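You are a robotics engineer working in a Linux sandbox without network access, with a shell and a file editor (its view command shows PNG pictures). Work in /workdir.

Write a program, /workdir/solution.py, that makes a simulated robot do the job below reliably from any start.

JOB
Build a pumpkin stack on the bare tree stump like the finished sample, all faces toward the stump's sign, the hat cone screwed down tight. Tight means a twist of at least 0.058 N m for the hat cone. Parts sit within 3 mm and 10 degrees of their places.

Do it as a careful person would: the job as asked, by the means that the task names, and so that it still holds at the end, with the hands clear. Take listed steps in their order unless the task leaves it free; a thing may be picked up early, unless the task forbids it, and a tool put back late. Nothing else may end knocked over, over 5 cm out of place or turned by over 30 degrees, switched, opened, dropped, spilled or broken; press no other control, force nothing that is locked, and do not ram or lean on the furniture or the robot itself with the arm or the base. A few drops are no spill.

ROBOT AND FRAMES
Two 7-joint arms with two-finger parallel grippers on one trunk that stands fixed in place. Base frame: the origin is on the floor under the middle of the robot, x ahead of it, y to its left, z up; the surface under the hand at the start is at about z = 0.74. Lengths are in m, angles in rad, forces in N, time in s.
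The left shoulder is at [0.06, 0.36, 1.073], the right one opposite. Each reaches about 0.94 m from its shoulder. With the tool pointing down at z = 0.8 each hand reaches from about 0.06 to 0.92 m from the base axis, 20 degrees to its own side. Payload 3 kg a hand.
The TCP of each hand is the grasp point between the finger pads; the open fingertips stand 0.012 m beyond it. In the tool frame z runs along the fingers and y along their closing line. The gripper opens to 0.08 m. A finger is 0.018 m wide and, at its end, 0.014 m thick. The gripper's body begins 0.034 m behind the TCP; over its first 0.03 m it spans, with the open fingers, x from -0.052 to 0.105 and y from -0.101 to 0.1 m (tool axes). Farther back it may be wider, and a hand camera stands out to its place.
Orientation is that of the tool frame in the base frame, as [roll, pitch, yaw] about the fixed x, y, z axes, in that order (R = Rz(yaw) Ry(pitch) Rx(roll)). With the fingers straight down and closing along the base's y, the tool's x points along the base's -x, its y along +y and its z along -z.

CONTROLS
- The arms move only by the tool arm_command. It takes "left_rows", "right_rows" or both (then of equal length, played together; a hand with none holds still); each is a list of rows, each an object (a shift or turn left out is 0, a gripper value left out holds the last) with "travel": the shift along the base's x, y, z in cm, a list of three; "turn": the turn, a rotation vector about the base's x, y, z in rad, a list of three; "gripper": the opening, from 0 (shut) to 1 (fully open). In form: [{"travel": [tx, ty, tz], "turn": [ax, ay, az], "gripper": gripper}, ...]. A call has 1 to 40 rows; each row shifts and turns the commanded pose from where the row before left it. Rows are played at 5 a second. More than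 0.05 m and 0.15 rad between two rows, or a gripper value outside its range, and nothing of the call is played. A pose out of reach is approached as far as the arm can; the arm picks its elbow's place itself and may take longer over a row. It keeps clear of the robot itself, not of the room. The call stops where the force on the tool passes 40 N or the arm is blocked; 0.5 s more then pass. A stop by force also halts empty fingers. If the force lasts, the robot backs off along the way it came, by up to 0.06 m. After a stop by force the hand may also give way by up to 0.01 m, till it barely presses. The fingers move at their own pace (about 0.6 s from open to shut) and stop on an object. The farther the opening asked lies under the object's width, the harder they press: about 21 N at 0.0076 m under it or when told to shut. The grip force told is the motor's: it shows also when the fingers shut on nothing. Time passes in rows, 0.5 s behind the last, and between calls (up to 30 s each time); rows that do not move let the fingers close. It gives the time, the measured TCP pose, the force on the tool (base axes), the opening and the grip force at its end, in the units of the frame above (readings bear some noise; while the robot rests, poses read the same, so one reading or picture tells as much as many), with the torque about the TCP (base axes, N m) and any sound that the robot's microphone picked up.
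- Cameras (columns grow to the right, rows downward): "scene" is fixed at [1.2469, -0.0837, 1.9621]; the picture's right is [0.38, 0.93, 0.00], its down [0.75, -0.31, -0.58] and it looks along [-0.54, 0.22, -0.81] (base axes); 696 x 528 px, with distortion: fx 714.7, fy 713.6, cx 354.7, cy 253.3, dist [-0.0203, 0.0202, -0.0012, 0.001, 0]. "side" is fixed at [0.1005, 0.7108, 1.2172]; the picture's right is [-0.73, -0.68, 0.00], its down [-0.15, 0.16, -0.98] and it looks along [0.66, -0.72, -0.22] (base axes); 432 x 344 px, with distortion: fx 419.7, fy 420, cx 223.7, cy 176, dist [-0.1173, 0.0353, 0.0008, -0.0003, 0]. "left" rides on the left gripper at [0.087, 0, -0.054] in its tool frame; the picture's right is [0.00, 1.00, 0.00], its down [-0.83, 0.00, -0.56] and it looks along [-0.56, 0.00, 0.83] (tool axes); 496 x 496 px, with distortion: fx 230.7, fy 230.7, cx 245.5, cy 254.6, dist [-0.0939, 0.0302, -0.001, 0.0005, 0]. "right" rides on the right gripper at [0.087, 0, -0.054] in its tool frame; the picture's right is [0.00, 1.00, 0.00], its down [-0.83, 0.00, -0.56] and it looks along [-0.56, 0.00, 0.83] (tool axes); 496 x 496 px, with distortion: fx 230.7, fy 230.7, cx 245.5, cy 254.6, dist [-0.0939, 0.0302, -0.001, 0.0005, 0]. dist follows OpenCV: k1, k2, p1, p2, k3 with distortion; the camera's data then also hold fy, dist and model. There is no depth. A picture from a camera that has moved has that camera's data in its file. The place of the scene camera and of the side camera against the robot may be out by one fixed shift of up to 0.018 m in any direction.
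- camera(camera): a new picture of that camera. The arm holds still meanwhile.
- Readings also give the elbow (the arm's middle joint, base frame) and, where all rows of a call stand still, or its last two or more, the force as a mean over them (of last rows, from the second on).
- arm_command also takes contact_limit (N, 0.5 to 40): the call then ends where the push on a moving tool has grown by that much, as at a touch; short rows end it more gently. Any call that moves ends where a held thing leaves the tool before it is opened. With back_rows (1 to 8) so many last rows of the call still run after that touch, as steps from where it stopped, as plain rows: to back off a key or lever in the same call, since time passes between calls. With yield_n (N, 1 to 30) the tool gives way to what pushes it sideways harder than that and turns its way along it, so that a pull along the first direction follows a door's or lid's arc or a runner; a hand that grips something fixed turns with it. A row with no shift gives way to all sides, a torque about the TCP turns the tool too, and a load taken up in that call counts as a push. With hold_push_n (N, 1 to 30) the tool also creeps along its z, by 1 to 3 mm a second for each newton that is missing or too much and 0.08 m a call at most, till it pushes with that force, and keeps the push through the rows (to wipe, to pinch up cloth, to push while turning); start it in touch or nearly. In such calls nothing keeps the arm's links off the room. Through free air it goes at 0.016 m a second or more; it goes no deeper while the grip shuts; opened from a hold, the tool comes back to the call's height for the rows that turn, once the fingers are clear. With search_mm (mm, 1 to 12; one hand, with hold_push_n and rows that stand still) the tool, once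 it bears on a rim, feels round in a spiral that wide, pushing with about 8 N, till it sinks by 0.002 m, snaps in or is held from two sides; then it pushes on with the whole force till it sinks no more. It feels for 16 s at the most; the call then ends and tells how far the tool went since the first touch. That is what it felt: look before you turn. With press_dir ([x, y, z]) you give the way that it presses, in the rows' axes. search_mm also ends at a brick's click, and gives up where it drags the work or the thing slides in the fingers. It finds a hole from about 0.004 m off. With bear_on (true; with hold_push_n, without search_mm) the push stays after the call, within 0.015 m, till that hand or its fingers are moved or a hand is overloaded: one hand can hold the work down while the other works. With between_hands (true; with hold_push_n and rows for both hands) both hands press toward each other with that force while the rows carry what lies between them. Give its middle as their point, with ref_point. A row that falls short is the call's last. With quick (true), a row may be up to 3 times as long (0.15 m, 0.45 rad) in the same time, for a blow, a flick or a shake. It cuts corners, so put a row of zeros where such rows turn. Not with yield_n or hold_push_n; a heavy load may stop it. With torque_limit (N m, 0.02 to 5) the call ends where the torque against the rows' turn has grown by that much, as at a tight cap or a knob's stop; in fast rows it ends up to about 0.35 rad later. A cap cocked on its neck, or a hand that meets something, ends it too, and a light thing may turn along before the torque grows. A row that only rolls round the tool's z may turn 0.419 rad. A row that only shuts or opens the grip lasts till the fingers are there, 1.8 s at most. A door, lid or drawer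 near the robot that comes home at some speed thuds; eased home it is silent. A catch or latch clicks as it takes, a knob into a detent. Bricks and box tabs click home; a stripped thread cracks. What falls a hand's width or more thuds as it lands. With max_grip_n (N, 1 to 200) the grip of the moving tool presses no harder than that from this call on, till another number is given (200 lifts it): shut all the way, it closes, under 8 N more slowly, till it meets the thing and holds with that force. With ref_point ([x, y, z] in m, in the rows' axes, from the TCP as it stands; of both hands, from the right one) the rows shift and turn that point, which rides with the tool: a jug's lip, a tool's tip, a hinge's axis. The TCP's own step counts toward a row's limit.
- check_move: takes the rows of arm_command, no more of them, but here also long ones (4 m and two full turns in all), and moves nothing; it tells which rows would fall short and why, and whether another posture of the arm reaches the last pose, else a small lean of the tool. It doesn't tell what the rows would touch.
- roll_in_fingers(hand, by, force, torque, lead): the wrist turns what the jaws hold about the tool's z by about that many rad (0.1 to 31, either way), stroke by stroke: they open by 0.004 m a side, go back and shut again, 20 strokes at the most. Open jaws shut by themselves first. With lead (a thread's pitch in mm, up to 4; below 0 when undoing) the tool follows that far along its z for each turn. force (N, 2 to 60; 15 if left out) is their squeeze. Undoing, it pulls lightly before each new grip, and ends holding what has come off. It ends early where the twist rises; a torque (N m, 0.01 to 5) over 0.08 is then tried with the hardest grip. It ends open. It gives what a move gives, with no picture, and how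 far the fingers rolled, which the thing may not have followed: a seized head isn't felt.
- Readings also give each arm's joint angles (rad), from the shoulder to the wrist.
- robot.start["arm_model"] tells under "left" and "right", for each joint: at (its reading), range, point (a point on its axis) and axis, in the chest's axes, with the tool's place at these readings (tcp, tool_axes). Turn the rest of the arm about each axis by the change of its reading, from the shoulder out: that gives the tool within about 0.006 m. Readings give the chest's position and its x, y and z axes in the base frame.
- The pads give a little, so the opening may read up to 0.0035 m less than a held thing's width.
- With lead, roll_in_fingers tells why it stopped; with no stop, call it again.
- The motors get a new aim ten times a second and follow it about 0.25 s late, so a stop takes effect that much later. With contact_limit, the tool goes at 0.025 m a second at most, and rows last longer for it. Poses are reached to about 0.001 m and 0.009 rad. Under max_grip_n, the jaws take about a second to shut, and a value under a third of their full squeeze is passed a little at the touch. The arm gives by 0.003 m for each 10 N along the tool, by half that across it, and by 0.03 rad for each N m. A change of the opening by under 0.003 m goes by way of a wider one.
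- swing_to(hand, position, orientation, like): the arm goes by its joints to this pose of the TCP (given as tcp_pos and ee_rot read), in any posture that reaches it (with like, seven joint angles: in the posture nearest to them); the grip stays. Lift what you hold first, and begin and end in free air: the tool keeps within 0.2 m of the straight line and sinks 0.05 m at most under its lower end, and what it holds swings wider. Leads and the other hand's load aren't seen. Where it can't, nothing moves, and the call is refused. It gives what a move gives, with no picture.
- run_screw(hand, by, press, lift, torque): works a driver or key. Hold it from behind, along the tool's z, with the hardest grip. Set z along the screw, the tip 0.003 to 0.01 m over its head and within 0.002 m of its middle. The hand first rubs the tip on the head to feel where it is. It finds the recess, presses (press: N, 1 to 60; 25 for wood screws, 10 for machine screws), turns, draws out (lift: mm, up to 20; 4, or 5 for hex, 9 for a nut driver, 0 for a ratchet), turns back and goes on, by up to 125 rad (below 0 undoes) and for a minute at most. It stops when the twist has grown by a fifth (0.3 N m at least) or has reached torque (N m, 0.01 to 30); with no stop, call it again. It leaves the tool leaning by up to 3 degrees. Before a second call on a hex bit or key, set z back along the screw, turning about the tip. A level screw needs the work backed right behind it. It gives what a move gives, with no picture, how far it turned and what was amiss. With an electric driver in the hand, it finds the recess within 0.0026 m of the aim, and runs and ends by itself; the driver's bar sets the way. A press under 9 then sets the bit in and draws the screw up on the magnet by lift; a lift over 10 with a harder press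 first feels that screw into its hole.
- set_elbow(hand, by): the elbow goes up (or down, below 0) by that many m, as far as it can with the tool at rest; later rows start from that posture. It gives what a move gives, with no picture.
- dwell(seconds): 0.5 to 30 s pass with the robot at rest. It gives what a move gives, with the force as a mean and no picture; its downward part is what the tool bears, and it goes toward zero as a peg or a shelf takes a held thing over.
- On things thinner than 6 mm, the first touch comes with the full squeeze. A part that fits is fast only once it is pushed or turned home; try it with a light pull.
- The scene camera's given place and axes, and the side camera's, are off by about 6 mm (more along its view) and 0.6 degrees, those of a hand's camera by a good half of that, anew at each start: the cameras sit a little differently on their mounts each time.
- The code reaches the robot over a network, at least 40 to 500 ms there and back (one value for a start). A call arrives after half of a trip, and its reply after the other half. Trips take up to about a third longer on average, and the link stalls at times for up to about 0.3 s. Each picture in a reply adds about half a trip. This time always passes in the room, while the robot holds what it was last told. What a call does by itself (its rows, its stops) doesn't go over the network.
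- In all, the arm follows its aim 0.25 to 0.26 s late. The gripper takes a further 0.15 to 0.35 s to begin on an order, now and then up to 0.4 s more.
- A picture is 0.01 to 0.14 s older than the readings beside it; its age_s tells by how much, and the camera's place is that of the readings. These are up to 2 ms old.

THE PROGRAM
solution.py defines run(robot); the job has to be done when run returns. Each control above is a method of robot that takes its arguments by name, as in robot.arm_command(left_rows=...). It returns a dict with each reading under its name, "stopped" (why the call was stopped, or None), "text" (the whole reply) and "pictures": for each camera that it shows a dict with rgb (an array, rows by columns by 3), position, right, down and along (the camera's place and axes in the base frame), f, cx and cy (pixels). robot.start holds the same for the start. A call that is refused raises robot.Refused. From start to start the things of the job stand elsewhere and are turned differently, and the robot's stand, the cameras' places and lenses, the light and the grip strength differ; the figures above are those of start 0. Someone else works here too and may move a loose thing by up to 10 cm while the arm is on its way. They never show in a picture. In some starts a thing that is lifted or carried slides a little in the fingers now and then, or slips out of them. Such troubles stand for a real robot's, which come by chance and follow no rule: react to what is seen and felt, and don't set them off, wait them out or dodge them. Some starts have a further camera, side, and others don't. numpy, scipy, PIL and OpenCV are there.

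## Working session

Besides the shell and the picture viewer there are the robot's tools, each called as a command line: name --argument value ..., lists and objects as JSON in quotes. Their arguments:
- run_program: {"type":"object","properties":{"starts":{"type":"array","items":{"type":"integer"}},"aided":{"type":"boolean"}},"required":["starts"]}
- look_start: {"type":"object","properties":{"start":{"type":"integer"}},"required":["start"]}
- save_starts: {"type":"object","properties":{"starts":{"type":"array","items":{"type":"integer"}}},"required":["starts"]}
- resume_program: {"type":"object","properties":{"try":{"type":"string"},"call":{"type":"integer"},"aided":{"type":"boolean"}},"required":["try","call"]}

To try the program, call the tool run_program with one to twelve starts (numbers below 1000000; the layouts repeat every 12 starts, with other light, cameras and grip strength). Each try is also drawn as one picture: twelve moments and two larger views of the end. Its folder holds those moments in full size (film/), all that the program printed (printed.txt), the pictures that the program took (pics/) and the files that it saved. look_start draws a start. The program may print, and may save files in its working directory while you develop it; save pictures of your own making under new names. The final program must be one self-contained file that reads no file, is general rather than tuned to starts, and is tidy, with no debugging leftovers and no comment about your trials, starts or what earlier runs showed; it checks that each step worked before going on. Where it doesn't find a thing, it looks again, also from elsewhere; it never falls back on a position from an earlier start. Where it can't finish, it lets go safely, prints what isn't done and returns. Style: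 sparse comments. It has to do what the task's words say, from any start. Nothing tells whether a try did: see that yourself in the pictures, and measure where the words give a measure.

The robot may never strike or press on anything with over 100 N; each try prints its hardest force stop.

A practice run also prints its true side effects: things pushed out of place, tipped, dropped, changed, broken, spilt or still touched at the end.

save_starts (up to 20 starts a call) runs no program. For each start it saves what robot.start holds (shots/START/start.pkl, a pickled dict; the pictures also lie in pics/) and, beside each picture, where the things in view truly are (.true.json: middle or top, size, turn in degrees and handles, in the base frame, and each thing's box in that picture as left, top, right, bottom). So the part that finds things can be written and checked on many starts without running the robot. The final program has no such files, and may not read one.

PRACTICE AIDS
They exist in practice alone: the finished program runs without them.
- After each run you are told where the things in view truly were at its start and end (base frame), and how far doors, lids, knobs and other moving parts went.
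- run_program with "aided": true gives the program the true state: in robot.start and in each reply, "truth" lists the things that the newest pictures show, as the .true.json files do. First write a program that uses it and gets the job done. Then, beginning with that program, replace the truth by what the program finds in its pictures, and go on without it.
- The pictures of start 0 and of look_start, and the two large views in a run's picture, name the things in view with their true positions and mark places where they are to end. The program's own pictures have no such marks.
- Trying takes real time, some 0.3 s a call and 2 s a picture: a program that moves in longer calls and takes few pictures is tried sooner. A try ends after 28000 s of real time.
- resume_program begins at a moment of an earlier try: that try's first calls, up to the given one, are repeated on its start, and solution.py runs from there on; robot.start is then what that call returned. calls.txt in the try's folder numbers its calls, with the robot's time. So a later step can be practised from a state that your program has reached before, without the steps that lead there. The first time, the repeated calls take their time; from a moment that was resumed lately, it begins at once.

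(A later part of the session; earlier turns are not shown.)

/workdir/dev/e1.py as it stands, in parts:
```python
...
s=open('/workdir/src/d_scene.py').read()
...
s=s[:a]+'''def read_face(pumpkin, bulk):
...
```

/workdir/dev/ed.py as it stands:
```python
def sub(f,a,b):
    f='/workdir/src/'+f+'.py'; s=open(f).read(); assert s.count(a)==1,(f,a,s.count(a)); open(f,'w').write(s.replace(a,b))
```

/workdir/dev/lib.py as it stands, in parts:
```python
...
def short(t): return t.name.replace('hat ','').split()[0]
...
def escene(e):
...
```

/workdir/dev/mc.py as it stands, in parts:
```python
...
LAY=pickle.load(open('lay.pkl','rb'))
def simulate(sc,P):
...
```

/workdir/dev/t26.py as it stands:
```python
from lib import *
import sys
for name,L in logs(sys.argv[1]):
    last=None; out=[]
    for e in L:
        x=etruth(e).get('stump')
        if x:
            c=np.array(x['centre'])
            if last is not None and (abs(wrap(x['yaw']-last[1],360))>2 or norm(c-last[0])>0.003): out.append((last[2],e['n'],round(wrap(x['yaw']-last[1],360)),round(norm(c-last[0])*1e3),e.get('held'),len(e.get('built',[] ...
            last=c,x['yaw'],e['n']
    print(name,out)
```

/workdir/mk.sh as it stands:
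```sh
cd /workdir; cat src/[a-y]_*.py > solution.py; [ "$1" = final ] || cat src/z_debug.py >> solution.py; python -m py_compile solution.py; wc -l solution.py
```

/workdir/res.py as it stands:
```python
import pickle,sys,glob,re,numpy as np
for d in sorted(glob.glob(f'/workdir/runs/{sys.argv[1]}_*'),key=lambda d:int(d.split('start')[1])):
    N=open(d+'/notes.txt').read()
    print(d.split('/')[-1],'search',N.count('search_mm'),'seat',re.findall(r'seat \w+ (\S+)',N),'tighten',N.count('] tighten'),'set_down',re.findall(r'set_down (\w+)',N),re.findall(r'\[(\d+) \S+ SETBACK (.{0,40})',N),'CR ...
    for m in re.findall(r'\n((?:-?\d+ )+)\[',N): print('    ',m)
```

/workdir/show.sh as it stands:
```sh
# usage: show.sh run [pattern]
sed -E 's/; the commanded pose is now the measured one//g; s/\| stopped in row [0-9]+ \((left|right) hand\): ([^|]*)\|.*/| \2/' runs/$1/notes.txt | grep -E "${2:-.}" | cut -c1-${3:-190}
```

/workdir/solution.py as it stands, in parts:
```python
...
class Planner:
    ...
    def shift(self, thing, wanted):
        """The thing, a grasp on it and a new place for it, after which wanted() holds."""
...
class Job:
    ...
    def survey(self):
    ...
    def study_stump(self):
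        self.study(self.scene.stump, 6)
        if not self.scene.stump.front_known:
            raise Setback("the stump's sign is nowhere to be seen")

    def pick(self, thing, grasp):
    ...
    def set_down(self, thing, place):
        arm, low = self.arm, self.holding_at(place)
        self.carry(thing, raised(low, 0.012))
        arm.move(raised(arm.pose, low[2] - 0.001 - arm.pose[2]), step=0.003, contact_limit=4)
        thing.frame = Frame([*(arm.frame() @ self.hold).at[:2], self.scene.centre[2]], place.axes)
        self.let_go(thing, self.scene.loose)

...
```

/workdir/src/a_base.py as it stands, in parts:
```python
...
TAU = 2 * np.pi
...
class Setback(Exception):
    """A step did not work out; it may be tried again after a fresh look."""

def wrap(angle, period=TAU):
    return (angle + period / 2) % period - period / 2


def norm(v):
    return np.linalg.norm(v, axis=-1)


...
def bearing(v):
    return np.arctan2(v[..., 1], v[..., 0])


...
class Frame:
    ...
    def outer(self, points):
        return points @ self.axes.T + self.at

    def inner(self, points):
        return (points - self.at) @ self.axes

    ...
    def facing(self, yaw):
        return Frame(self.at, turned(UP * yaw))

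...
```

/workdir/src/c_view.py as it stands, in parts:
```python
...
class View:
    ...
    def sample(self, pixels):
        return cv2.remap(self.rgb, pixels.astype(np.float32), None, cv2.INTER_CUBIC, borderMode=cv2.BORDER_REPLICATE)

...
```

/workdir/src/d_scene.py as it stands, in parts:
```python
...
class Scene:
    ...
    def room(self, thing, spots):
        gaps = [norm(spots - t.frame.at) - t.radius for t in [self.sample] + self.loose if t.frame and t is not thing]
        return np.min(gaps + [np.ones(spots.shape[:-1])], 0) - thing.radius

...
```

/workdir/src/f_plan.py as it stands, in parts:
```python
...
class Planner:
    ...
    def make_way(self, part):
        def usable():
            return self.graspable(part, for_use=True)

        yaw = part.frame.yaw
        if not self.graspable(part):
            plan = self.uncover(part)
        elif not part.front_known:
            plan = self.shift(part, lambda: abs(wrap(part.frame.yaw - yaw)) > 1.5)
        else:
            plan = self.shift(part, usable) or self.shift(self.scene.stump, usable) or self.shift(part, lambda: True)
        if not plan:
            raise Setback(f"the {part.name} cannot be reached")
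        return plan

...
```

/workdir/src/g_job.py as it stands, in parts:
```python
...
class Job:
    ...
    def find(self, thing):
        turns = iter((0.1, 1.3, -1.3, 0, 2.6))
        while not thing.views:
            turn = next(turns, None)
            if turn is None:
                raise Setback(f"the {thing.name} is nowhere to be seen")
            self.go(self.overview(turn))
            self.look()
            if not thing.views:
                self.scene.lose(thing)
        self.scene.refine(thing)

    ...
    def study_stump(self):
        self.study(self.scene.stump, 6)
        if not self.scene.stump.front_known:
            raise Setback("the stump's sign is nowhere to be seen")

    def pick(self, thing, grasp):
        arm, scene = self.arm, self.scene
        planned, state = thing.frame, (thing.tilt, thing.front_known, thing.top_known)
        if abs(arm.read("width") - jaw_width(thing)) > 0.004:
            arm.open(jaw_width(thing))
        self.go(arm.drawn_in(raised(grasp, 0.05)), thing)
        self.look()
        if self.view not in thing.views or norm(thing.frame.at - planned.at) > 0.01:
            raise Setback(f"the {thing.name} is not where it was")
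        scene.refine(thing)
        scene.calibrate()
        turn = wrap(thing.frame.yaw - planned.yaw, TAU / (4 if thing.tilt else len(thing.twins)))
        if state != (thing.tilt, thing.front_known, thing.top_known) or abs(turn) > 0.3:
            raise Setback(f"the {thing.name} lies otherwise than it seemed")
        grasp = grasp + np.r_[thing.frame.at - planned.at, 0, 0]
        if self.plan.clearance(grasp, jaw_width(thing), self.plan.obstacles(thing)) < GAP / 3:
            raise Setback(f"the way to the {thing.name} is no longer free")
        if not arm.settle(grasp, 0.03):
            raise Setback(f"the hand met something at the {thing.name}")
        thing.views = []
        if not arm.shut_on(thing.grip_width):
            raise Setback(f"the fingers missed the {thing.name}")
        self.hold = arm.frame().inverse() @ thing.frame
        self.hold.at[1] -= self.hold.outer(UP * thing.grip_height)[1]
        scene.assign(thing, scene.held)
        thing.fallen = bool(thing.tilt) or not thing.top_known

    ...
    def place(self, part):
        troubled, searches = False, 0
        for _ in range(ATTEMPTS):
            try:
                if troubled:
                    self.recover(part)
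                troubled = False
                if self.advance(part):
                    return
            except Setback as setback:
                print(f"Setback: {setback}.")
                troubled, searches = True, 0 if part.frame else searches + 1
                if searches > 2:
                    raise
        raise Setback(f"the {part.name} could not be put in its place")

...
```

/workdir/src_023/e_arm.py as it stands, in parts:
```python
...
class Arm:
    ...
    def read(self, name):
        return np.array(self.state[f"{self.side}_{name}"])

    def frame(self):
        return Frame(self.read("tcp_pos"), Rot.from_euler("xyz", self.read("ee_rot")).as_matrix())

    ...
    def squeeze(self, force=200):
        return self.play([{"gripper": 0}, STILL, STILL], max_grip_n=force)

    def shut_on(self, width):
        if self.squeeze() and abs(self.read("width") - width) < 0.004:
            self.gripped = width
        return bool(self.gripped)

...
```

```bash
cd /workdir/dev; cat > e8.py <<'E'
from ed import *
sub('e_arm','''    def shut_on(self, width):
        if self.squeeze() and abs(self.read("width") - width) < 0.004:
''','''    def shut_on(self, width, play=0.0):
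        if self.squeeze() and (1 - play) * width - 0.004 < self.read("width") < width + 0.004:
''')
sub('g_job','''        if not arm.shut_on(thing.grip_width):''','''        if not arm.shut_on(thing.grip_width, 0.3 * np.sin(thing.tilt)):''')
sub('a_base','''def wrap(''','''class Impasse(Setback):
    """A setback that more tries are unlikely to cure."""


def wrap(''')
sub('g_job','''                raise Setback(f"the {thing.name} is nowhere to be seen")''','''                raise Impasse(f"the {thing.name} is nowhere to be seen")''')
sub('g_job','''raise Setback("the stump's sign is''','''raise Impasse("the stump's sign is''')
sub('f_plan','''raise Setback(f"the {part.name} cannot be reached")''','''raise Impasse(f"the {part.name} cannot be reached")''')
sub('g_job','''        troubled, searches = False, 0''','''        troubled, impasses = False, 0''')
sub('g_job','''                troubled, searches = True, 0 if part.frame else searches + 1
                if searches > 2:
''','''                troubled, impasses = True, impasses + isinstance(setback, Impasse)
                if impasses > 3:
''')
E
python e8.py; cat > t29.py <<'E'
from mc import *
for name,e in LAY[:13]:
    sc,v,P=escene(e); F=sc.sample.frame
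    n=bearing(sc.wall[:3]); n=round(n/(np.pi/4))*np.pi/4
    T=Frame(F.at).facing(n)@Frame([-.12,-.075,0])
    print(name[4:],T.at[:2].round(3),*[f'{short(t)[0]}{(T.inner(t.frame.at)[:2]*100).round().astype(int)}' for t in sc.loose],'syaw',round(np.degrees(wrap(sc.stump.frame.yaw-n-np.pi))),'room',[int(1e3*sc.room(t,t.frame.at[None])[0]) for t in sc.loose])
E
python t29.py; sed -n 30,60p mc.py
```

```text
start24 [0.767 0.272] s[-6 -3] o[  6 -13] g[-17  -3] p[-3 13] b[-12  13] c[ -7 -14] syaw -78 room [33, 80, 33, 41, 41, 54]
start25 [0.767 0.272] s[-2  2] o[-3 13] g[-10 -12] p[-18 -13] b[-15   4] c[10 -7] syaw -2 room [31, 31, 33, 33, 51, 77]
start26 [ 0.585 -0.35 ] s[-10  -2] o[ 1 14] g[-12 -13] p[ 7 -4] b[-12  14] c[ -3 -12] syaw -32 room [36, 50, 36, 56, 68, 49]
start27 [ 0.635 -0.35 ] s[-7 -1] o[-6 13] g[2 9] p[-17  -4] b[ -8 -13] c[ 6 -6] syaw 8 room [33, 35, 30, 33, 36, 80]
start28 [0.732 0.237] s[-12   1] o[ 2 16] g[-14 -14] p[  0 -13] b[0 3] c[ 12 -12] syaw -83 room [48, 50, 76, 81, 48, 81]
start29 [ 0.585 -0.3  ] s[-4 -2] o[-1 13] g[-13 -13] p[-13  13] b[ -2 -13] c[-14   7] syaw 9 room [36, 61, 68, 25, 36, 25]
start30 [0.767 0.272] s[-18   2] o[ 2 -8] g[ 0 14] p[-5  4] b[-10 -12] c[13 -9] syaw -54 room [62, 70, 62, 62, 71, 70]
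start31 [0.732 0.237] s[-12   0] o[-10  14] g[ -6 -13] p[ 0 -3] b[ 9 -5] c[ 14 -12] syaw 132 room [48, 57, 66, 48, 45, 48]
start32 [0.802 0.307] s[ 1 -6] o[-6 15] g[-14   8] p[-14  15] b[-10  -9] c[ 0 12] syaw 23 room [40, 27, 27, 27, 40, 28]
start33 [0.732 0.307] s[-3 -5] o[-3  9] g[-14 -13] p[-14   7] b[ 11 -10] c[ -4 -15] syaw -3 room [39, 54, 63, 59, 69, 39]
start34 [ 0.635 -0.3  ] s[-11  -3] o[-7  8] g[ 2 -2] p[-18   7] b[  4 -14] c[2 5] syaw 172 room [42, 42, 28, 58, 66, 28]
start35 [ 0.585 -0.3  ] s[-7 -4] o[-15   9] g[-3  6] p[ 10 -10] b[ -9 -14] c[-16   2] syaw -179 room [22, 30, 33, 104, 22, 30]
start36 [0.767 0.272] s[-6 -3] o[  6 -13] g[-17  -3] p[-3 13] b[-12  13] c[ -7 -14] syaw -78 room [33, 80, 33, 40, 40, 54]
    sc,v,P=escene(e); t=sc.loose[R.integers(6)]
    for _ in range(1000):
        at=t.frame.at+heading(R.uniform(0,TAU))*R.uniform(.03,.1)
        if sc.margin(at)>max(.026,t.radius) and sc.room(t,at[None])[0]>0.008: break
    t.frame=Frame(at,t.frame.axes)
    return name,sc,P,t
if __name__=='__main__':
  for seed in eval(sys.argv[1]):
    t0=time.time(); name,sc,P,t=case(seed); at=t.frame.at; room=sc.room(t,at[None])[0]
    s=simulate(sc,P)
    print(seed,name,short(t),at[:2].round(3),'wall %.3f room %.3f'%(sc.wall[3]-sc.wall[:3]@at,room),s,f'{time.time()-t0:.0f}s',flush=True)
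```

```bash
cd /workdir/dev; cat > mc5.py <<'E'
from mc import *
def case5(seed):
    R=np.random.default_rng(seed); name,e=LAY[seed%len(LAY)]
    sc,v,P=escene(e)
    if sc.sides[1,3]+sc.sides[3,3]>.43: sc.sides=sc.sides.copy(); sc.sides[1,3]-=.056
    n=round(bearing(sc.wall[:3])/(np.pi/4))*np.pi/4
    T=Frame(sc.sample.frame.at).facing(n)@Frame([-.12,-.075,0])
    for t in sc.loose: t.frame=None
    for t in sc.loose:
        while True:
            at=T.outer(np.r_[R.uniform([-.18,-.09],[.04,.05]) if t is sc.stump else R.uniform([-.18,-.15],[.14,.16]),0])
            if sc.room(t,at[None])[0]>.02 and norm(at-sc.sample.frame.at)>.08+t.radius and norm((at-P.arm.shoulder)[:2])<.87: break
        t.frame=Frame(at).facing(R.uniform(0,TAU))
    return name,sc,P,T
if __name__=='__main__':
  for seed in eval(sys.argv[1]):
    t0=time.time(); name,sc,P,T=case5(seed); info=' '.join(f'{short(t)[0]}{(T.inner(t.frame.at)[:2]*100).round().astype(int)}' for t in sc.loose)
    print(seed,name[4:],simulate(sc,P),info,f'{time.time()-t0:.0f}s',flush=True)
E
export OMP_NUM_THREADS=1; (timeout 570 python mc5.py 'range(0,150)' > m1.txt &  timeout 570 python mc5.py 'range(150,300)' > m2.txt; wait); cat m1.txt m2.txt | wc -l; grep -h "FAIL\|LOOP\|stump[5-9]\|stump[1-9][0-9]" m1.txt m2.txt
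```

```text
300
0 start24 ['stump5'] s[-4 -5] o[-17  10] g[1 8] p[-6 16] b[12 -4] c[-8  3] 4s
4 start28 ['stump5', 'purple'] s[ 3 -2] o[-15   4] g[-4  9] p[12 -9] b[-7 -8] c[ 3 14] 4s
6 start30 ['stump6'] s[-6 -4] o[-6 16] g[ 4 -5] p[-14 -13] b[-18  15] c[  7 -14] 5s
44 start44 ['stump5'] s[-15  -5] o[-7  6] g[-1 -9] p[-8 15] b[11 -5] c[0 7] 3s
72 start24 ['FAIL cone'] s[ 0 -9] o[-14   7] g[-9 15] p[-7  6] b[-16   0] c[13 -3] 2s
79 start31 ['stump9'] s[ 2 -8] o[-17 -12] g[-15   4] p[-17  15] b[-9 14] c[ 12 -13] 6s
92 start44 ['stump7'] s[-5 -8] o[-18   5] g[-3  6] p[-10  12] b[-18 -12] c[  5 -12] 4s
104 start32 ['FAIL cone'] s[0 1] o[-14  -3] g[-6 -7] p[-9  7] b[-1 12] c[13 -2] 1s
108 start36 ['stump7'] s[1 0] o[-7 -8] g[-3 13] p[-14  16] b[-16   4] c[11 -4] 5s
110 start38 ['stump6'] s[ 2 -2] o[ 10 -13] g[-15  -1] p[-10 -13] b[-4  7] c[13 -5] 4s
114 start42 ['stump7'] s[-2 -7] o[-2 13] g[-13 -15] p[-13  -5] b[  8 -12] c[ 9 -2] 4s
121 start25 ['stump5'] s[-4 -5] o[-17   9] g[  2 -14] p[-8 10] b[-2  5] c[-9  5] 2s
128 start32 ['stump7'] s[-3 -2] o[ -5 -13] g[10 -4] p[  4 -12] b[-1 16] c[-16   3] 5s
132 start36 ['cone', 'stump11', 'green'] s[-15   2] o[2 2] g[13 -6] p[-11  14] b[-2 -7] c[ 8 -1] 7s
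133 start37 ['stump10'] s[-10  -1] o[-10  11] g[0 4] p[ 4 -8] b[-18  -9] c[12 -7] 7s
138 start42 ['stump7'] s[-5  2] o[-13 -12] g[ 0 -9] p[ 8 -3] b[-16   2] c[13 -7] 5s
144 start24 ['stump5'] s[-1 -8] o[-15  -6] g[-12   1] p[-16  10] b[  9 -11] c[4 0] 2s
145 start25 ['stump3', 'FAIL cone'] s[-5 -5] o[-11  12] g[-9  5] p[-2  5] b[  4 -10] c[13 -2] 2s
152 start32 ['FAIL green'] s[-13  -5] o[-1  2] g[11 -3] p[ 3 13] b[-17   5] c[-14  15] 1s
164 start44 ['FAIL orange'] s[-16  -4] o[13 -5] g[-6 -4] p[-1  6] b[-17   7] c[ 5 -2] 1s
169 start25 ['stump6'] s[-8  2] o[ 5 -9] g[11 -5] p[-7 13] b[ -5 -10] c[-13  10] 4s
181 start37 ['stump2', 'green', 'stump6'] s[-1 -1] o[ 1 12] g[  7 -13] p[-14  -5] b[10 -5] c[-11   3] 5s
186 start42 ['stump9'] s[-6  0] o[13 -7] g[-3 12] p[ -2 -11] b[ -9 -13] c[-13  13] 7s
196 start28 ['FAIL orange'] s[ 1 -3] o[ 12 -12] g[-16  -4] p[ -4 -14] b[-6  6] c[-7 -5] 47s
212 start44 ['stump15'] s[-5 -5] o[  7 -10] g[-10   8] p[ 7 -3] b[ -5 -15] c[-15  -4] 5s
222 start30 ['stump5'] s[-10   1] o[-3  8] g[13 -8] p[ -1 -14] b[-16  -7] c[-7 -9] 3s
228 start36 ['stump6'] s[-3 -3] o[-9  8] g[-5 15] p[-17 -13] b[12 -8] c[2 7] 4s
246 start30 ['stump6'] s[-12  -5] o[-11  11] g[14 -8] p[-17 -14] b[-17   4] c[ 0 16] 5s
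248 start32 ['stump8'] s[-4  1] o[-7 12] g[ -7 -14] p[11 -7] b[ 2 14] c[-17 -14] 6s
249 start33 ['stump6', 'orange'] s[ 3 -8] o[ 11 -15] g[-12   9] p[-7 -3] b[1 7] c[-15  -4] 5s
272 start32 ['stump6'] s[-8 -4] o[ 4 -8] g[-7 16] p[3 2] b[-4  8] c[11 -7] 4s
284 start44 ['FAIL orange'] s[-4 -9] o[12 -4] g[3 2] p[-8 10] b[-4  3] c[-18  12] 1s
288 start24 ['stump8', 'stump11'] s[-2 -4] o[10 -9] g[  2 -13] p[-17  -4] b[-12   4] c[-16  13] 6s
289 start25 ['stump6', 'purple'] s[ 1 -8] o[-12  13] g[-13 -13] p[  9 -12] b[-10   3] c[-12  -7] 4s
296 start32 ['stump5', 'green', 'stump11'] s[-3 -2] o[-14  -2] g[  5 -11] p[ -9 -10] b[ 1 14] c[11 -3] 13s
```

```bash
cd /workdir; bash mk.sh; cat >> solution.py <<'E'

def _build(self):
    self.survey(); self.study_stump(); s=self.scene.stump; home=s.frame.at
    thing,grasp,place=self.plan.shift(s,lambda: norm(s.frame.at-home)>0.09)
    self.pick(thing,grasp); self.set_down(thing,place)
Job.build=_build
E
```

```text
1527 solution.py
```

run_program --starts '[6]' --aided true

```text
start 6: the program ran to its end; ended at 70 s after 24 calls; force stops 0; side effects: none; picture: runs/024_start6/film.png
truly, at the start (base frame, m): bare tree stump middle [0.629, 0.159, 0.959], turned -99.0 degrees; large pumpkin head middle [0.836, 0.228, 0.9], turned -173.0 degrees; middle pumpkin head middle [0.668, 0.369, 0.897], turned -135.0 degrees; small pumpkin head middle [0.704, 0.268, 0.894], turned 20.0 degrees; hat brim middle [0.782, 0.112, 0.887], turned 104.0 degrees; hat cone middle [0.922, 0.301, 0.905], turned 116.0 degrees; notebook middle [0.449, 0.59, 0.886], turned 135.0 degrees; finished sample stack middle [0.799, 0.41, 0.979], turned -45.0 degrees
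truly, at the end (base frame, m): bare tree stump middle [0.614, 0.25, 0.959], turned -100.0 degrees; large pumpkin head middle [0.836, 0.228, 0.9], turned -173.0 degrees; middle pumpkin head middle [0.668, 0.369, 0.897], turned -135.0 degrees; small pumpkin head middle [0.704, 0.268, 0.894], turned 20.0 degrees; hat brim middle [0.782, 0.112, 0.887], turned 104.0 degrees; hat cone middle [0.922, 0.301, 0.905], turned 116.0 degrees; finished sample stack middle [0.799, 0.41, 0.979], turned -45.0 degrees
truly, parts that move: top white drawer tower drawer slides from 0 (shut) to 304 (open) mm: 0 at the start, 0 to 0 on the way, 0 at the end
The stack is built; the hat cone held against a twist of 0.00 N m.
t 70 calls 24 cpu 6
```

```bash
cd /workdir; bash mk.sh; df -h . | tail -1
```

```text
1527 solution.py
/dev/vda        252G  6.1G   76G   8% /
```

run_program --starts '[64,72,73,74,75,77,78,79,80,81,82,83]' --aided true

```text
start 64: the program ran to its end; ended at 602 s after 244 calls; force stops 0; side effects: none; picture: runs/025_start64/film.png
truly, at the start (base frame, m): bare tree stump middle [0.638, 0.159, 0.959], turned -128.0 degrees; large pumpkin head middle [0.636, 0.362, 0.9], turned -135.0 degrees; middle pumpkin head middle [0.734, 0.044, 0.897], turned 38.0 degrees; small pumpkin head middle [0.83, 0.145, 0.894], turned -35.0 degrees; hat brim middle [0.716, 0.258, 0.887], turned -142.0 degrees; hat cone middle [0.903, 0.235, 0.905], turned 37.0 degrees; finished sample stack middle [0.764, 0.375, 0.979], turned -45.0 degrees; notebook middle [0.414, 0.555, 0.886], turned 135.0 degrees
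truly, at the end (base frame, m): bare tree stump middle [0.64, 0.155, 0.959], turned -125.0 degrees; large pumpkin head middle [0.64, 0.156, 0.93], turned -125.0 degrees; middle pumpkin head middle [0.64, 0.156, 0.967], turned -125.0 degrees; small pumpkin head middle [0.64, 0.155, 0.998], turned -125.0 degrees; hat brim middle [0.64, 0.155, 1.02], turned -126.0 degrees; hat cone middle [0.64, 0.155, 1.052], turned 12.0 degrees; finished sample stack middle [0.764, 0.375, 0.979], turned -45.0 degrees
truly, parts that move: top drawer slides from 0 (shut) to 304 (open) mm: 0 at the start, 0 to 0 on the way, 0 at the end; top white drawer tower drawer slides from 0 (shut) to 304 (open) mm: 0 at the start, 0 to 0 on the way, 0 at the end; second white drawer tower drawer slides from 0 (shut) to 304 (open) mm: 0 at the start, 0 to 0 on the way, 0 at the end
The stack is built; the hat cone held against a twist of 0.13 N m.
t 602 calls 244 cpu 19

start 72: the program ran to its end; ended at 589 s after 232 calls; force stops 0; side effects: none; picture: runs/025_start72/film.png
truly, at the start (base frame, m): bare tree stump middle [0.744, 0.213, 0.959], turned -123.0 degrees; large pumpkin head middle [0.902, 0.217, 0.9], turned -137.0 degrees; middle pumpkin head middle [0.673, 0.132, 0.897], turned 96.0 degrees; small pumpkin head middle [0.65, 0.343, 0.894], turned -156.0 degrees; hat brim middle [0.589, 0.278, 0.887], turned -142.0 degrees; hat cone middle [0.822, 0.123, 0.905], turned 122.0 degrees; notebook middle [0.449, 0.59, 0.886], turned 135.0 degrees
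truly, at the end (base frame, m): bare tree stump middle [0.711, 0.215, 0.959], turned -120.0 degrees; large pumpkin head middle [0.711, 0.215, 0.93], turned -121.0 degrees; middle pumpkin head middle [0.711, 0.215, 0.967], turned -121.0 degrees; small pumpkin head middle [0.711, 0.215, 0.998], turned -122.0 degrees; hat brim middle [0.711, 0.214, 1.02], turned -121.0 degrees; hat cone middle [0.711, 0.215, 1.052], turned 104.0 degrees; finished sample stack middle [0.799, 0.41, 0.979], turned -45.0 degrees
truly, parts that move: top white drawer tower drawer slides from 0 (shut) to 304 (open) mm: 0 at the start, 0 to 0 on the way, 0 at the end; second white drawer tower drawer slides from 0 (shut) to 304 (open) mm: 0 at the start, 0 to 0 on the way, 0 at the end; top drawer slides from 0 (shut) to 304 (open) mm: 0 at the start, 0 to 0 on the way, 0 at the end
The stack is built; the hat cone held against a twist of 0.12 N m.
t 589 calls 232 cpu 20

start 73: the program ran to its end; ended at 688 s after 284 calls; force stops 0; side effects: none; picture: runs/025_start73/film.png
truly, at the start (base frame, m): bare tree stump middle [0.737, 0.268, 0.959], turned -47.0 degrees; large pumpkin head middle [0.658, 0.344, 0.9], turned -113.0 degrees; middle pumpkin head middle [0.783, 0.113, 0.897], turned 137.0 degrees; small pumpkin head middle [0.729, 0.057, 0.894], turned -132.0 degrees; hat brim middle [0.633, 0.191, 0.887], turned -12.0 degrees; hat cone middle [0.884, 0.297, 0.905], turned -84.0 degrees; notebook middle [0.449, 0.59, 0.886], turned 135.0 degrees
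truly, at the end (base frame, m): bare tree stump middle [0.71, 0.271, 0.959], turned -47.0 degrees; large pumpkin head middle [0.71, 0.27, 0.93], turned -48.0 degrees; middle pumpkin head middle [0.71, 0.271, 0.967], turned -47.0 degrees; small pumpkin head middle [0.71, 0.271, 0.998], turned -47.0 degrees; hat brim middle [0.71, 0.271, 1.02], turned -48.0 degrees; hat cone middle [0.71, 0.271, 1.052], turned -90.0 degrees; finished sample stack middle [0.799, 0.41, 0.979], turned -45.0 degrees
truly, parts that move: top white drawer tower drawer slides from 0 (shut) to 304 (open) mm: 0 at the start, 0 to 0 on the way, 0 at the end; top drawer slides from 0 (shut) to 304 (open) mm: 0 at the start, 0 to 0 on the way, 0 at the end; second white drawer tower drawer slides from 0 (shut) to 304 (open) mm: 0 at the start, 0 to 0 on the way, 0 at the end
Setback: the fingers have lost their hold.
Setback: the fingers have lost their hold.
The stack is built; the hat cone held against a twist of 0.13 N m.
t 688 calls 284 cpu 33

start 74: the program ran to its end; ended at 516 s after 225 calls; force stops 0; side effects: none; picture: runs/025_start74/film.png
truly, at the start (base frame, m): bare tree stump middle [0.481, -0.368, 0.959], turned -122.0 degrees; large pumpkin head middle [0.592, -0.214, 0.9], turned 106.0 degrees; middle pumpkin head middle [0.464, -0.477, 0.897], turned -179.0 degrees; small pumpkin head middle [0.659, -0.393, 0.894], turned 174.0 degrees; hat brim middle [0.467, -0.215, 0.887], turned 146.0 degrees; hat cone middle [0.552, -0.475, 0.905], turned -179.0 degrees; notebook middle [0.585, 0.1, 0.886], turned 90.0 degrees; finished sample stack middle [0.705, -0.275, 0.979], turned -90.0 degrees; top drawer middle [0.577, 0.1, 0.729], slid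 to 0.0 (shut 0.0, open 0.304)
truly, at the end (base frame, m): bare tree stump middle [0.483, -0.368, 0.959], turned -119.0 degrees; large pumpkin head middle [0.483, -0.368, 0.93], turned -119.0 degrees; middle pumpkin head middle [0.483, -0.368, 0.967], turned -120.0 degrees; small pumpkin head middle [0.483, -0.368, 0.998], turned -118.0 degrees; hat brim middle [0.483, -0.368, 1.02], turned 150.0 degrees; hat cone middle [0.483, -0.368, 1.052], turned 162.0 degrees; finished sample stack middle [0.705, -0.275, 0.979], turned -90.0 degrees
truly, parts that move: top drawer slides from 0 (shut) to 304 (open) mm: 0 at the start, 0 to 0 on the way, 0 at the end; top white drawer tower drawer slides from 0 (shut) to 304 (open) mm: 0 at the start, 0 to 0 on the way, 0 at the end; second white drawer tower drawer slides from 0 (shut) to 304 (open) mm: 0 at the start, 0 to 0 on the way, 0 at the end
The stack is built; the hat cone held against a twist of 0.12 N m.
t 516 calls 225 cpu 23

start 75: the program ran to its end; ended at 532 s after 228 calls; force stops 0; side effects: none; picture: runs/025_start75/film.png
truly, at the start (base frame, m): bare tree stump middle [0.565, -0.363, 0.959], turned -82.0 degrees; large pumpkin head middle [0.572, -0.22, 0.9], turned -88.0 degrees; middle pumpkin head middle [0.652, -0.257, 0.897], turned 139.0 degrees; small pumpkin head middle [0.466, -0.392, 0.894], turned -125.0 degrees; hat brim middle [0.556, -0.477, 0.887], turned -175.0 degrees; hat cone middle [0.7, -0.415, 0.905], turned -19.0 degrees; notebook middle [0.635, 0.1, 0.886], turned 90.0 degrees; finished sample stack middle [0.755, -0.275, 0.979], turned -90.0 degrees
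truly, at the end (base frame, m): bare tree stump middle [0.566, -0.363, 0.959], turned -82.0 degrees; large pumpkin head middle [0.567, -0.363, 0.93], turned -82.0 degrees; middle pumpkin head middle [0.566, -0.363, 0.967], turned -82.0 degrees; small pumpkin head middle [0.566, -0.363, 0.998], turned -83.0 degrees; hat brim middle [0.566, -0.363, 1.02], turned -173.0 degrees; hat cone middle [0.566, -0.363, 1.052], turned -33.0 degrees; finished sample stack middle [0.755, -0.275, 0.979], turned -90.0 degrees
truly, parts that move: top drawer slides from 0 (shut) to 304 (open) mm: 0 at the start, 0 to 0 on the way, 0 at the end; top white drawer tower drawer slides from 0 (shut) to 304 (open) mm: 0 at the start, 0 to 0 on the way, 0 at the end; second white drawer tower drawer slides from 0 (shut) to 304 (open) mm: 0 at the start, 0 to 0 on the way, 0 at the end
Setback: the orange pumpkin is not where it was.
The stack is built; the hat cone held against a twist of 0.13 N m.
t 532 calls 228 cpu 23

start 77: the program ran to its end; ended at 718 s after 276 calls; force stops 0; side effects: none; picture: runs/025_start77/film.png
truly, at the start (base frame, m): bare tree stump middle [0.541, -0.318, 0.959], turned -81.0 degrees; large pumpkin head middle [0.577, -0.169, 0.9], turned -65.0 degrees; middle pumpkin head middle [0.45, -0.433, 0.897], turned -32.0 degrees; small pumpkin head middle [0.451, -0.171, 0.894], turned 180.0 degrees; hat brim middle [0.57, -0.428, 0.887], turned -72.0 degrees; hat cone middle [0.443, -0.231, 0.905], turned -36.0 degrees; notebook middle [0.585, 0.15, 0.886], turned 90.0 degrees; finished sample stack middle [0.705, -0.225, 0.979], turned -90.0 degrees
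truly, at the end (base frame, m): bare tree stump middle [0.541, -0.313, 0.959], turned -80.0 degrees; large pumpkin head middle [0.541, -0.313, 0.93], turned -80.0 degrees; middle pumpkin head middle [0.541, -0.313, 0.967], turned -80.0 degrees; small pumpkin head middle [0.541, -0.313, 0.998], turned -80.0 degrees; hat brim middle [0.541, -0.313, 1.02], turned -80.0 degrees; hat cone middle [0.541, -0.313, 1.052], turned -70.0 degrees; finished sample stack middle [0.705, -0.225, 0.979], turned -90.0 degrees
truly, parts that move: top drawer slides from 0 (shut) to 304 (open) mm: 0 at the start, 0 to 0 on the way, 0 at the end; top white drawer tower drawer slides from 0 (shut) to 304 (open) mm: 0 at the start, 0 to 0 on the way, 0 at the end; second white drawer tower drawer slides from 0 (shut) to 304 (open) mm: 0 at the start, 0 to 0 on the way, 0 at the end
Setback: the hat cone does not go onto the post.
The stack is built; the hat cone held against a twist of 0.12 N m.
t 718 calls 276 cpu 30

start 78: the program ran to its end; ended at 500 s after 230 calls; force stops 0; side effects: none; picture: runs/025_start78/film.png
truly, at the start (base frame, m): bare tree stump middle [0.629, 0.159, 0.959], turned -99.0 degrees; large pumpkin head middle [0.836, 0.228, 0.9], turned -173.0 degrees; middle pumpkin head middle [0.668, 0.369, 0.897], turned -135.0 degrees; small pumpkin head middle [0.704, 0.268, 0.894], turned 20.0 degrees; hat brim middle [0.782, 0.112, 0.887], turned 104.0 degrees; hat cone middle [0.922, 0.301, 0.905], turned 116.0 degrees; notebook middle [0.449, 0.59, 0.886], turned 135.0 degrees
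truly, at the end (base frame, m): bare tree stump middle [0.632, 0.157, 0.959], turned -95.0 degrees; large pumpkin head middle [0.632, 0.157, 0.93], turned -92.0 degrees; middle pumpkin head middle [0.632, 0.157, 0.967], turned -95.0 degrees; small pumpkin head middle [0.632, 0.157, 0.998], turned -95.0 degrees; hat brim middle [0.632, 0.157, 1.02], turned 84.0 degrees; hat cone middle [0.632, 0.157, 1.052], turned 90.0 degrees; finished sample stack middle [0.799, 0.41, 0.979], turned -45.0 degrees
truly, parts that move: top white drawer tower drawer slides from 0 (shut) to 304 (open) mm: 0 at the start, 0 to 0 on the way, 0 at the end; second white drawer tower drawer slides from 0 (shut) to 304 (open) mm: 0 at the start, 0 to 0 on the way, 0 at the end; top drawer slides from 0 (shut) to 304 (open) mm: 0 at the start, 0 to 0 on the way, 0 at the end
The stack is built; the hat cone held against a twist of 0.13 N m.
t 500 calls 230 cpu 21

start 79: the program ran to its end; ended at 707 s after 304 calls; force stops 0; side effects: none; picture: runs/025_start79/film.png
truly, at the start (base frame, m): bare tree stump middle [0.646, 0.158, 0.959], turned 87.0 degrees; large pumpkin head middle [0.566, 0.267, 0.9], turned 89.0 degrees; middle pumpkin head middle [0.776, 0.102, 0.897], turned -24.0 degrees; small pumpkin head middle [0.753, 0.21, 0.894], turned 62.0 degrees; hat brim middle [0.83, 0.271, 0.887], turned -51.0 degrees; hat cone middle [0.918, 0.249, 0.905], turned -28.0 degrees; notebook middle [0.414, 0.555, 0.886], turned 135.0 degrees; finished sample stack middle [0.764, 0.375, 0.979], turned -45.0 degrees; top drawer middle [0.408, 0.549, 0.729], slid to 0.0 (shut 0.0, open 0.304)
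truly, at the end (base frame, m): bare tree stump middle [0.634, 0.143, 0.959], turned 88.0 degrees; large pumpkin head middle [0.634, 0.143, 0.93], turned 88.0 degrees; middle pumpkin head middle [0.634, 0.143, 0.967], turned 88.0 degrees; small pumpkin head middle [0.634, 0.143, 0.998], turned 88.0 degrees; hat brim middle [0.634, 0.143, 1.02], turned -3.0 degrees; hat cone middle [0.634, 0.143, 1.052], turned -47.0 degrees; finished sample stack middle [0.764, 0.375, 0.979], turned -45.0 degrees
truly, parts that move: top drawer slides from 0 (shut) to 304 (open) mm: 0 at the start, 0 to 0 on the way, 0 at the end; top white drawer tower drawer slides from 0 (shut) to 304 (open) mm: 0 at the start, 0 to 0 on the way, 0 at the end; second white drawer tower drawer slides from 0 (shut) to 304 (open) mm: 0 at the start, 0 to 0 on the way, 0 at the end
Setback: the fingers have lost their hold.
Setback: the fingers have lost their hold.
The stack is built; the hat cone held against a twist of 0.14 N m.
t 707 calls 304 cpu 34

start 80: the program ran to its end; ended at 608 s after 287 calls; force stops 0; side effects: none; picture: runs/025_start80/film.png
truly, at the start (base frame, m): bare tree stump middle [0.851, 0.274, 0.959], turned -22.0 degrees; large pumpkin head middle [0.649, 0.371, 0.9], turned -42.0 degrees; middle pumpkin head middle [0.648, 0.269, 0.897], turned -53.0 degrees; small pumpkin head middle [0.595, 0.317, 0.894], turned -29.0 degrees; hat brim middle [0.789, 0.173, 0.887], turned -136.0 degrees; hat cone middle [0.716, 0.394, 0.905], turned 126.0 degrees; notebook middle [0.484, 0.626, 0.886], turned 135.0 degrees
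truly, at the end (base frame, m): bare tree stump middle [0.851, 0.276, 0.959], turned -20.0 degrees; large pumpkin head middle [0.851, 0.276, 0.93], turned -19.0 degrees; middle pumpkin head middle [0.851, 0.276, 0.967], turned -23.0 degrees; small pumpkin head middle [0.851, 0.276, 0.998], turned -20.0 degrees; hat brim middle [0.851, 0.276, 1.02], turned 159.0 degrees; hat cone middle [0.851, 0.276, 1.052], turned 60.0 degrees; finished sample stack middle [0.834, 0.445, 0.979], turned -45.0 degrees
truly, parts that move: top drawer slides from 0 (shut) to 304 (open) mm: 0 at the start, 0 to 0 on the way, 0 at the end; top white drawer tower drawer slides from 0 (shut) to 304 (open) mm: 0 at the start, 0 to 0 on the way, 0 at the end; second white drawer tower drawer slides from 0 (shut) to 304 (open) mm: 0 at the start, 0 to 0 on the way, 0 at the end
Setback: the orange pumpkin is not where it was.
The stack is built; the hat cone held against a twist of 0.12 N m.
t 608 calls 287 cpu 21

start 81: the program ran to its end; ended at 534 s after 236 calls; force stops 0; side effects: none; picture: runs/025_start81/film.png
truly, at the start (base frame, m): bare tree stump middle [0.746, 0.257, 0.959], turned -48.0 degrees; large pumpkin head middle [0.65, 0.349, 0.9], turned -126.0 degrees; middle pumpkin head middle [0.727, 0.115, 0.897], turned 108.0 degrees; small pumpkin head middle [0.585, 0.263, 0.894], turned -100.0 degrees; hat brim middle [0.879, 0.319, 0.887], turned -125.0 degrees; hat cone middle [0.809, 0.175, 0.905], turned 46.0 degrees; notebook middle [0.414, 0.626, 0.886], turned 135.0 degrees; finished sample stack middle [0.764, 0.445, 0.979], turned -45.0 degrees
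truly, at the end (base frame, m): bare tree stump middle [0.717, 0.272, 0.959], turned -47.0 degrees; large pumpkin head middle [0.717, 0.272, 0.93], turned -47.0 degrees; middle pumpkin head middle [0.717, 0.272, 0.967], turned -47.0 degrees; small pumpkin head middle [0.717, 0.272, 0.998], turned -47.0 degrees; hat brim middle [0.717, 0.272, 1.02], turned -137.0 degrees; hat cone middle [0.717, 0.272, 1.052], turned 38.0 degrees; finished sample stack middle [0.764, 0.445, 0.979], turned -45.0 degrees
truly, parts that move: top white drawer tower drawer slides from 0 (shut) to 304 (open) mm: 0 at the start, 0 to 0 on the way, 0 at the end; top drawer slides from 0 (shut) to 304 (open) mm: 0 at the start, 0 to 0 on the way, 0 at the end; second white drawer tower drawer slides from 0 (shut) to 304 (open) mm: 0 at the start, 0 to 0 on the way, 0 at the end
The stack is built; the hat cone held against a twist of 0.12 N m.
t 534 calls 236 cpu 24

start 82: the program ran to its end; ended at 620 s after 226 calls; force stops 0; side effects: none; picture: runs/025_start82/film.png
truly, at the start (base frame, m): bare tree stump middle [0.529, -0.333, 0.959], turned 82.0 degrees; large pumpkin head middle [0.567, -0.219, 0.9], turned -48.0 degrees; middle pumpkin head middle [0.655, -0.32, 0.897], turned 172.0 degrees; small pumpkin head middle [0.46, -0.225, 0.894], turned 168.0 degrees; hat brim middle [0.674, -0.437, 0.887], turned 85.0 degrees; hat cone middle [0.658, -0.253, 0.905], turned 5.0 degrees; notebook middle [0.635, 0.15, 0.886], turned 90.0 degrees; finished sample stack middle [0.755, -0.225, 0.979], turned -90.0 degrees
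truly, at the end (base frame, m): bare tree stump middle [0.534, -0.334, 0.959], turned 89.0 degrees; large pumpkin head middle [0.534, -0.334, 0.93], turned 89.0 degrees; middle pumpkin head middle [0.534, -0.334, 0.967], turned 89.0 degrees; small pumpkin head middle [0.534, -0.334, 0.998], turned 89.0 degrees; hat brim middle [0.534, -0.334, 1.02], turned 88.0 degrees; hat cone middle [0.534, -0.334, 1.052], turned -16.0 degrees; finished sample stack middle [0.755, -0.225, 0.979], turned -90.0 degrees
truly, parts that move: top white drawer tower drawer slides from 0 (shut) to 304 (open) mm: 0 at the start, 0 to 0 on the way, 0 at the end; top drawer slides from 0 (shut) to 304 (open) mm: 0 at the start, 0 to 0 on the way, 0 at the end; second white drawer tower drawer slides from 0 (shut) to 304 (open) mm: 0 at the start, 0 to 0 on the way, 0 at the end
The stack is built; the hat cone held against a twist of 0.13 N m.
t 620 calls 226 cpu 20

start 83: the program ran to its end; ended at 534 s after 226 calls; force stops 0; side effects: none; picture: runs/025_start83/film.png
truly, at the start (base frame, m): bare tree stump middle [0.514, -0.337, 0.959], turned 91.0 degrees; large pumpkin head middle [0.433, -0.206, 0.9], turned 30.0 degrees; middle pumpkin head middle [0.554, -0.237, 0.897], turned -172.0 degrees; small pumpkin head middle [0.689, -0.399, 0.894], turned 30.0 degrees; hat brim middle [0.496, -0.436, 0.887], turned -2.0 degrees; hat cone middle [0.424, -0.279, 0.905], turned 7.0 degrees; notebook middle [0.585, 0.15, 0.886], turned 90.0 degrees
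truly, at the end (base frame, m): bare tree stump middle [0.514, -0.339, 0.959], turned 100.0 degrees; large pumpkin head middle [0.514, -0.339, 0.93], turned 100.0 degrees; middle pumpkin head middle [0.514, -0.339, 0.967], turned 100.0 degrees; small pumpkin head middle [0.514, -0.339, 0.998], turned 100.0 degrees; hat brim middle [0.514, -0.339, 1.02], turned 10.0 degrees; hat cone middle [0.514, -0.339, 1.052], turned -5.0 degrees; finished sample stack middle [0.705, -0.225, 0.979], turned -90.0 degrees
truly, parts that move: top white drawer tower drawer slides from 0 (shut) to 304 (open) mm: 0 at the start, 0 to 0 on the way, 0 at the end; top drawer slides from 0 (shut) to 304 (open) mm: 0 at the start, 0 to 0 on the way, 0 at the end; second white drawer tower drawer slides from 0 (shut) to 304 (open) mm: 0 at the start, 0 to 0 on the way, 0 at the end
The stack is built; the hat cone held against a twist of 0.12 N m.
t 534 calls 226 cpu 20
```

```bash
cd /workdir; python res.py 025 | cut -c1-200; bash show.sh 025_start77 | awk '/place hat cone/{f=1} f' | head -48 | cut -c1-150 | sed -E 's/\| the force on the tool.*/|stop/; s/ +/ /g'; cd dev; python t26.py '025*' | cut -c1-200
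```

```text
025_start64 search 4 seat ['0.1', '-0.5', '-0.7', '0.1', '3.8', '0.9'] tighten 1 set_down [] [] 
     10 6 12 7 13 7 5 8 10 13 10 6 12 8 9 11 9 3 6 15 12 7 13 17 
025_start72 search 3 seat ['0.3', '-0.4', '-0.9', '-1.2', '3.8', '0.6'] tighten 1 set_down ['stump'] [] 
     5 9 10 10 15 5 13 17 
025_start73 search 0 seat ['-0.6', '-0.8', '-0.4', '-0.4', '4.0', '0.5'] tighten 1 set_down ['stump'] [('54', 'the fingers have lost their hold'), ('82', 'the fingers have lost their hold')] 
     4 5 9 2 8 10 10 12 13 18 
025_start74 search 3 seat ['0.4', '-1.2', '0.1', '0.3', '3.6', '1.3'] tighten 1 set_down [] [] 
     7 12 8 12 12 7 9 21 
025_start75 search 1 seat ['-0.3', '-0.4', '-0.1', '-0.5', '2.5', '0.2'] tighten 1 set_down [] [('17', 'the orange pumpkin is not where it was')] 
     8 3 9 10 9 8 4 17 10 15 9 15 
025_start77 search 6 seat ['0.4', '-0.7', '-1.4', '-0.3', '3.1', '-0.9'] tighten 1 set_down ['hat'] [('176', 'the hat cone does not go onto the post')] 
     8 10 8 14 13 8 15 
025_start78 search 1 seat ['0.2', '-0.1', '0.4', '0.2', '4.8', '0.9'] tighten 1 set_down [] [] 
     8 6 7 4 10 11 7 8 10 7 9 6 12 15 11 8 10 10 8 6 15 17 17 
025_start79 search 0 seat ['1.2', '0.8', '0.4', '-0.7', '2.2', '-0.6'] tighten 1 set_down ['stump'] [('72', 'the fingers have lost their hold'), ('152', 'the fingers have lost their hold')] 
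     7 5 10 9 9 8 13 -7 11 -5 13 10 15 15 17 
025_start80 search 0 seat ['0.0', '-0.4', '-0.5', '0.4', '3.7', '0.1'] tighten 1 set_down [] [('21', 'the orange pumpkin is not where it was')] 
     5 6 5 5 8 6 7 16 11 15 9 10 
025_start81 search 0 seat ['0.5', '-0.9', '0.0', '0.4', '4.4', '0.2'] tighten 1 set_down ['stump'] [] 
     10 8 7 10 11 13 9 14 15 
025_start82 search 3 seat ['0.7', '0.6', '-0.4', '-0.6', '0.2', '-4.0'] tighten 1 set_down [] [] 
     10 6 9 10 16 10 10 10 17 
025_start83 search 3 seat ['-0.1', '-1.1', '-0.2', '-0.5', '-0.5', '-0.8'] tighten 1 set_down [] [] 
     7 14 10 12 10 8 14 8 13 19 
[133 324s] place hat cone
[133 324s] stump err [-0.4 0.1 1.7] yaw 0.6 tilt 0/0 True v2
[133 324s] cone err [-0.5 -0.3 1.7] yaw 6.0 tilt 0/0 True v29
[133 324s] stump err [-0.4 0.1 1.7] yaw 0.6 tilt 0/0 True v2
[133 324s] pick hat cone [ 0.4425 -0.2313 0.8997 6.2832 0. ]
[135 333s] look [ 0.44 -0.23 1.13 6.29 -0. ] 
[138 342s] look [ 0.44 -0.23 0.95 6.28 0. ] 
[138 342s] cone err [-0.2 0.1 1.7] yaw 6.0 tilt 0/0 True v31
[138 342s] cal [ 1.7 3.8 -3. 3.2 -3.4 2.4] [ 0.5847 -0.2996 0.8819]
[142 349s] settle True [-0.1 -0.2 -0.4 0. -0. ]
[143 351s] thread hat cone
[143 351s] stump err [-0.4 0. 1.9] yaw 0.3 tilt 0/0 True v4
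[146 360s] look [ 0.54 -0.32 1.08 6.46 -0. ] cone err [ 0.2 -0.1 2.1] yaw 5.3 tilt 0/0 True v0 w 0.0269 hold [0.0002 0.0001 0.0174] 
[146 360s] in_hand [ 3.3 -0. -2.8] [ 0. 0.1 -0.6] cone err [3.4 0.5 5. ] yaw 5.9 tilt 0/0 True v0
[146 360s] stump err [-0.5 0. 1.9] yaw 0.4 tilt 0/0 True v5
[150 365s] settle True [-0.4 -0. -0.2 0.2 -0.4]
[151 366s] call {'contact_limit': 3} z 1.0572 F [0.4, -0.3, 0.6] M -0.02 |stop
[152 368s] call {'hold_push_n': 4} z 1.0572 F [-1.4, -0.9, 4.6] M 0.02 | None | []
[153 374s] call {'hold_push_n': 4, 'search_mm': 3} z 1.0501 F [-0.2, 0.0, 0.9] M -0.01 | it sank and bears again, or is held from two sides 
[154 376s] call {'contact_limit': 5} z 1.0505 F [0.8, -0.6, 0.1] M -0.02 |stop
[155 377s] call {'contact_limit': 3} z 1.0501 F [0.9, 0.0, 0.4] M 0.0 |stop
[156 378s] call {'hold_push_n': 4} z 1.0501 F [0.5, 0.1, 4.0] M 0.01 | None | []
[157 395s] call {'hold_push_n': 4, 'search_mm': 3} z 1.051 F [-2.3, -1.4, 2.4] M -0.01 | None | []
[159 398s] call {'contact_limit': 3} z 1.0509 F [-1.4, -0.8, 1.1] M -0.01 |stop
[160 400s] call {'hold_push_n': 4} z 1.051 F [-1.1, -3.5, 2.1] M -0.01 | None | []
[161 416s] call {'hold_push_n': 4, 'search_mm': 3} z 1.0512 F [-2.6, -1.0, 3.2] M -0.03 | None | []
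[163 419s] call {'contact_limit': 3} z 1.0512 F [-1.8, -0.9, 0.5] M -0.04 |stop
[164 420s] call {'hold_push_n': 4} z 1.0515 F [-3.8, -1.5, 5.2] M 0.02 | None | []
[165 437s] call {'hold_push_n': 4, 'search_mm': 3} z 1.0513 F [-3.1, -2.0, 6.3] M -0.02 | None | []
[167 440s] call {'contact_limit': 3} z 1.0512 F [-1.5, -2.2, 1.0] M 0.01 |stop
[168 442s] call {'hold_push_n': 4} z 1.0513 F [-0.9, -2.0, 3.9] M -0.02 | None | []
[169 458s] call {'hold_push_n': 4, 'search_mm': 3} z 1.0509 F [-3.0, 0.3, 7.1] M -0.03 | None | []
[169 458s] put_away hat cone
[169 458s] set_down hat cone [ 0.4571 -0.193 0.8819]
[171 464s] look [ 0.45 -0.19 1.13 5.85 -0. ] cone err [ 3.2 -1.2 4.8] yaw 6.2 tilt 0/1 True v0 w 0.0269 hold [0.0035 0.0001 0.0146] s
[174 476s] call {'contact_limit': 4} z 0.8998 F [1.1, 0.4, 0.3] M 0.01 |stop
[176 482s] let_go
[176 482s] SETBACK the hat cone does not go onto the post
[176 482s] recover hat cone
[179 490s] look [ 0.54 -0.3 1.21 3.36 0.25] c
[179 490s] stump err [-0.3 -0.2 1.9] yaw 0.4 tilt 0/0 True v2
[179 490s] cone err [ 0.5 -0.6 1.9] yaw 0.0 tilt 0/0 True v1
[181 496s] look [ 0.37 -0.19 1.13 2.88 -0.02] 
[183 504s] look [ 0.37 -0.19 0.98 2.88 -0.02] 
[183 504s] cone err [0. 0.3 1.9] yaw 0.0 tilt 0/0 True v3
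[183 504s] stump err [-0.3 -0.2 1.9] yaw 0.9 tilt 0/0 True v4
[183 504s] pick hat cone [ 0.454 -0.1917 0.8999 4.7124 0. ]
[186 513s] look [ 0.45 -0.19 1.13 4.71 0. ] 
025_start64 [(92, 93, 3, 3, None, 0), (96, 97, 3, 2, None, 0)]
025_start72 [(17, 18, 0, 12, None, 0), (18, 19, 0, 29, None, 0), (19, 20, 0, 12, None, 0), (44, 45, 1, 4, None, 0)]
025_start73 [(181, 182, 0, 12, None, 0), (182, 183, 0, 29, None, 0), (183, 184, 0, 12, None, 0)]
025_start74 [(209, 210, 5, 1, None, 0)]
025_start75 []
025_start77 []
025_start78 [(139, 140, 3, 1, None, 0), (199, 200, 3, 1, None, 0)]
025_start79 [(193, 194, 0, 12, None, 0), (194, 195, 1, 21, None, 0), (195, 196, 0, 12, None, 0)]
025_start80 []
025_start81 [(109, 110, 0, 12, None, 0), (110, 111, 0, 34, None, 0), (111, 112, 0, 11, None, 0)]
025_start82 [(149, 150, 10, 3, None, 0), (150, 151, -4, 2, None, 0)]
025_start83 [(93, 94, 3, 2, None, 0)]
```

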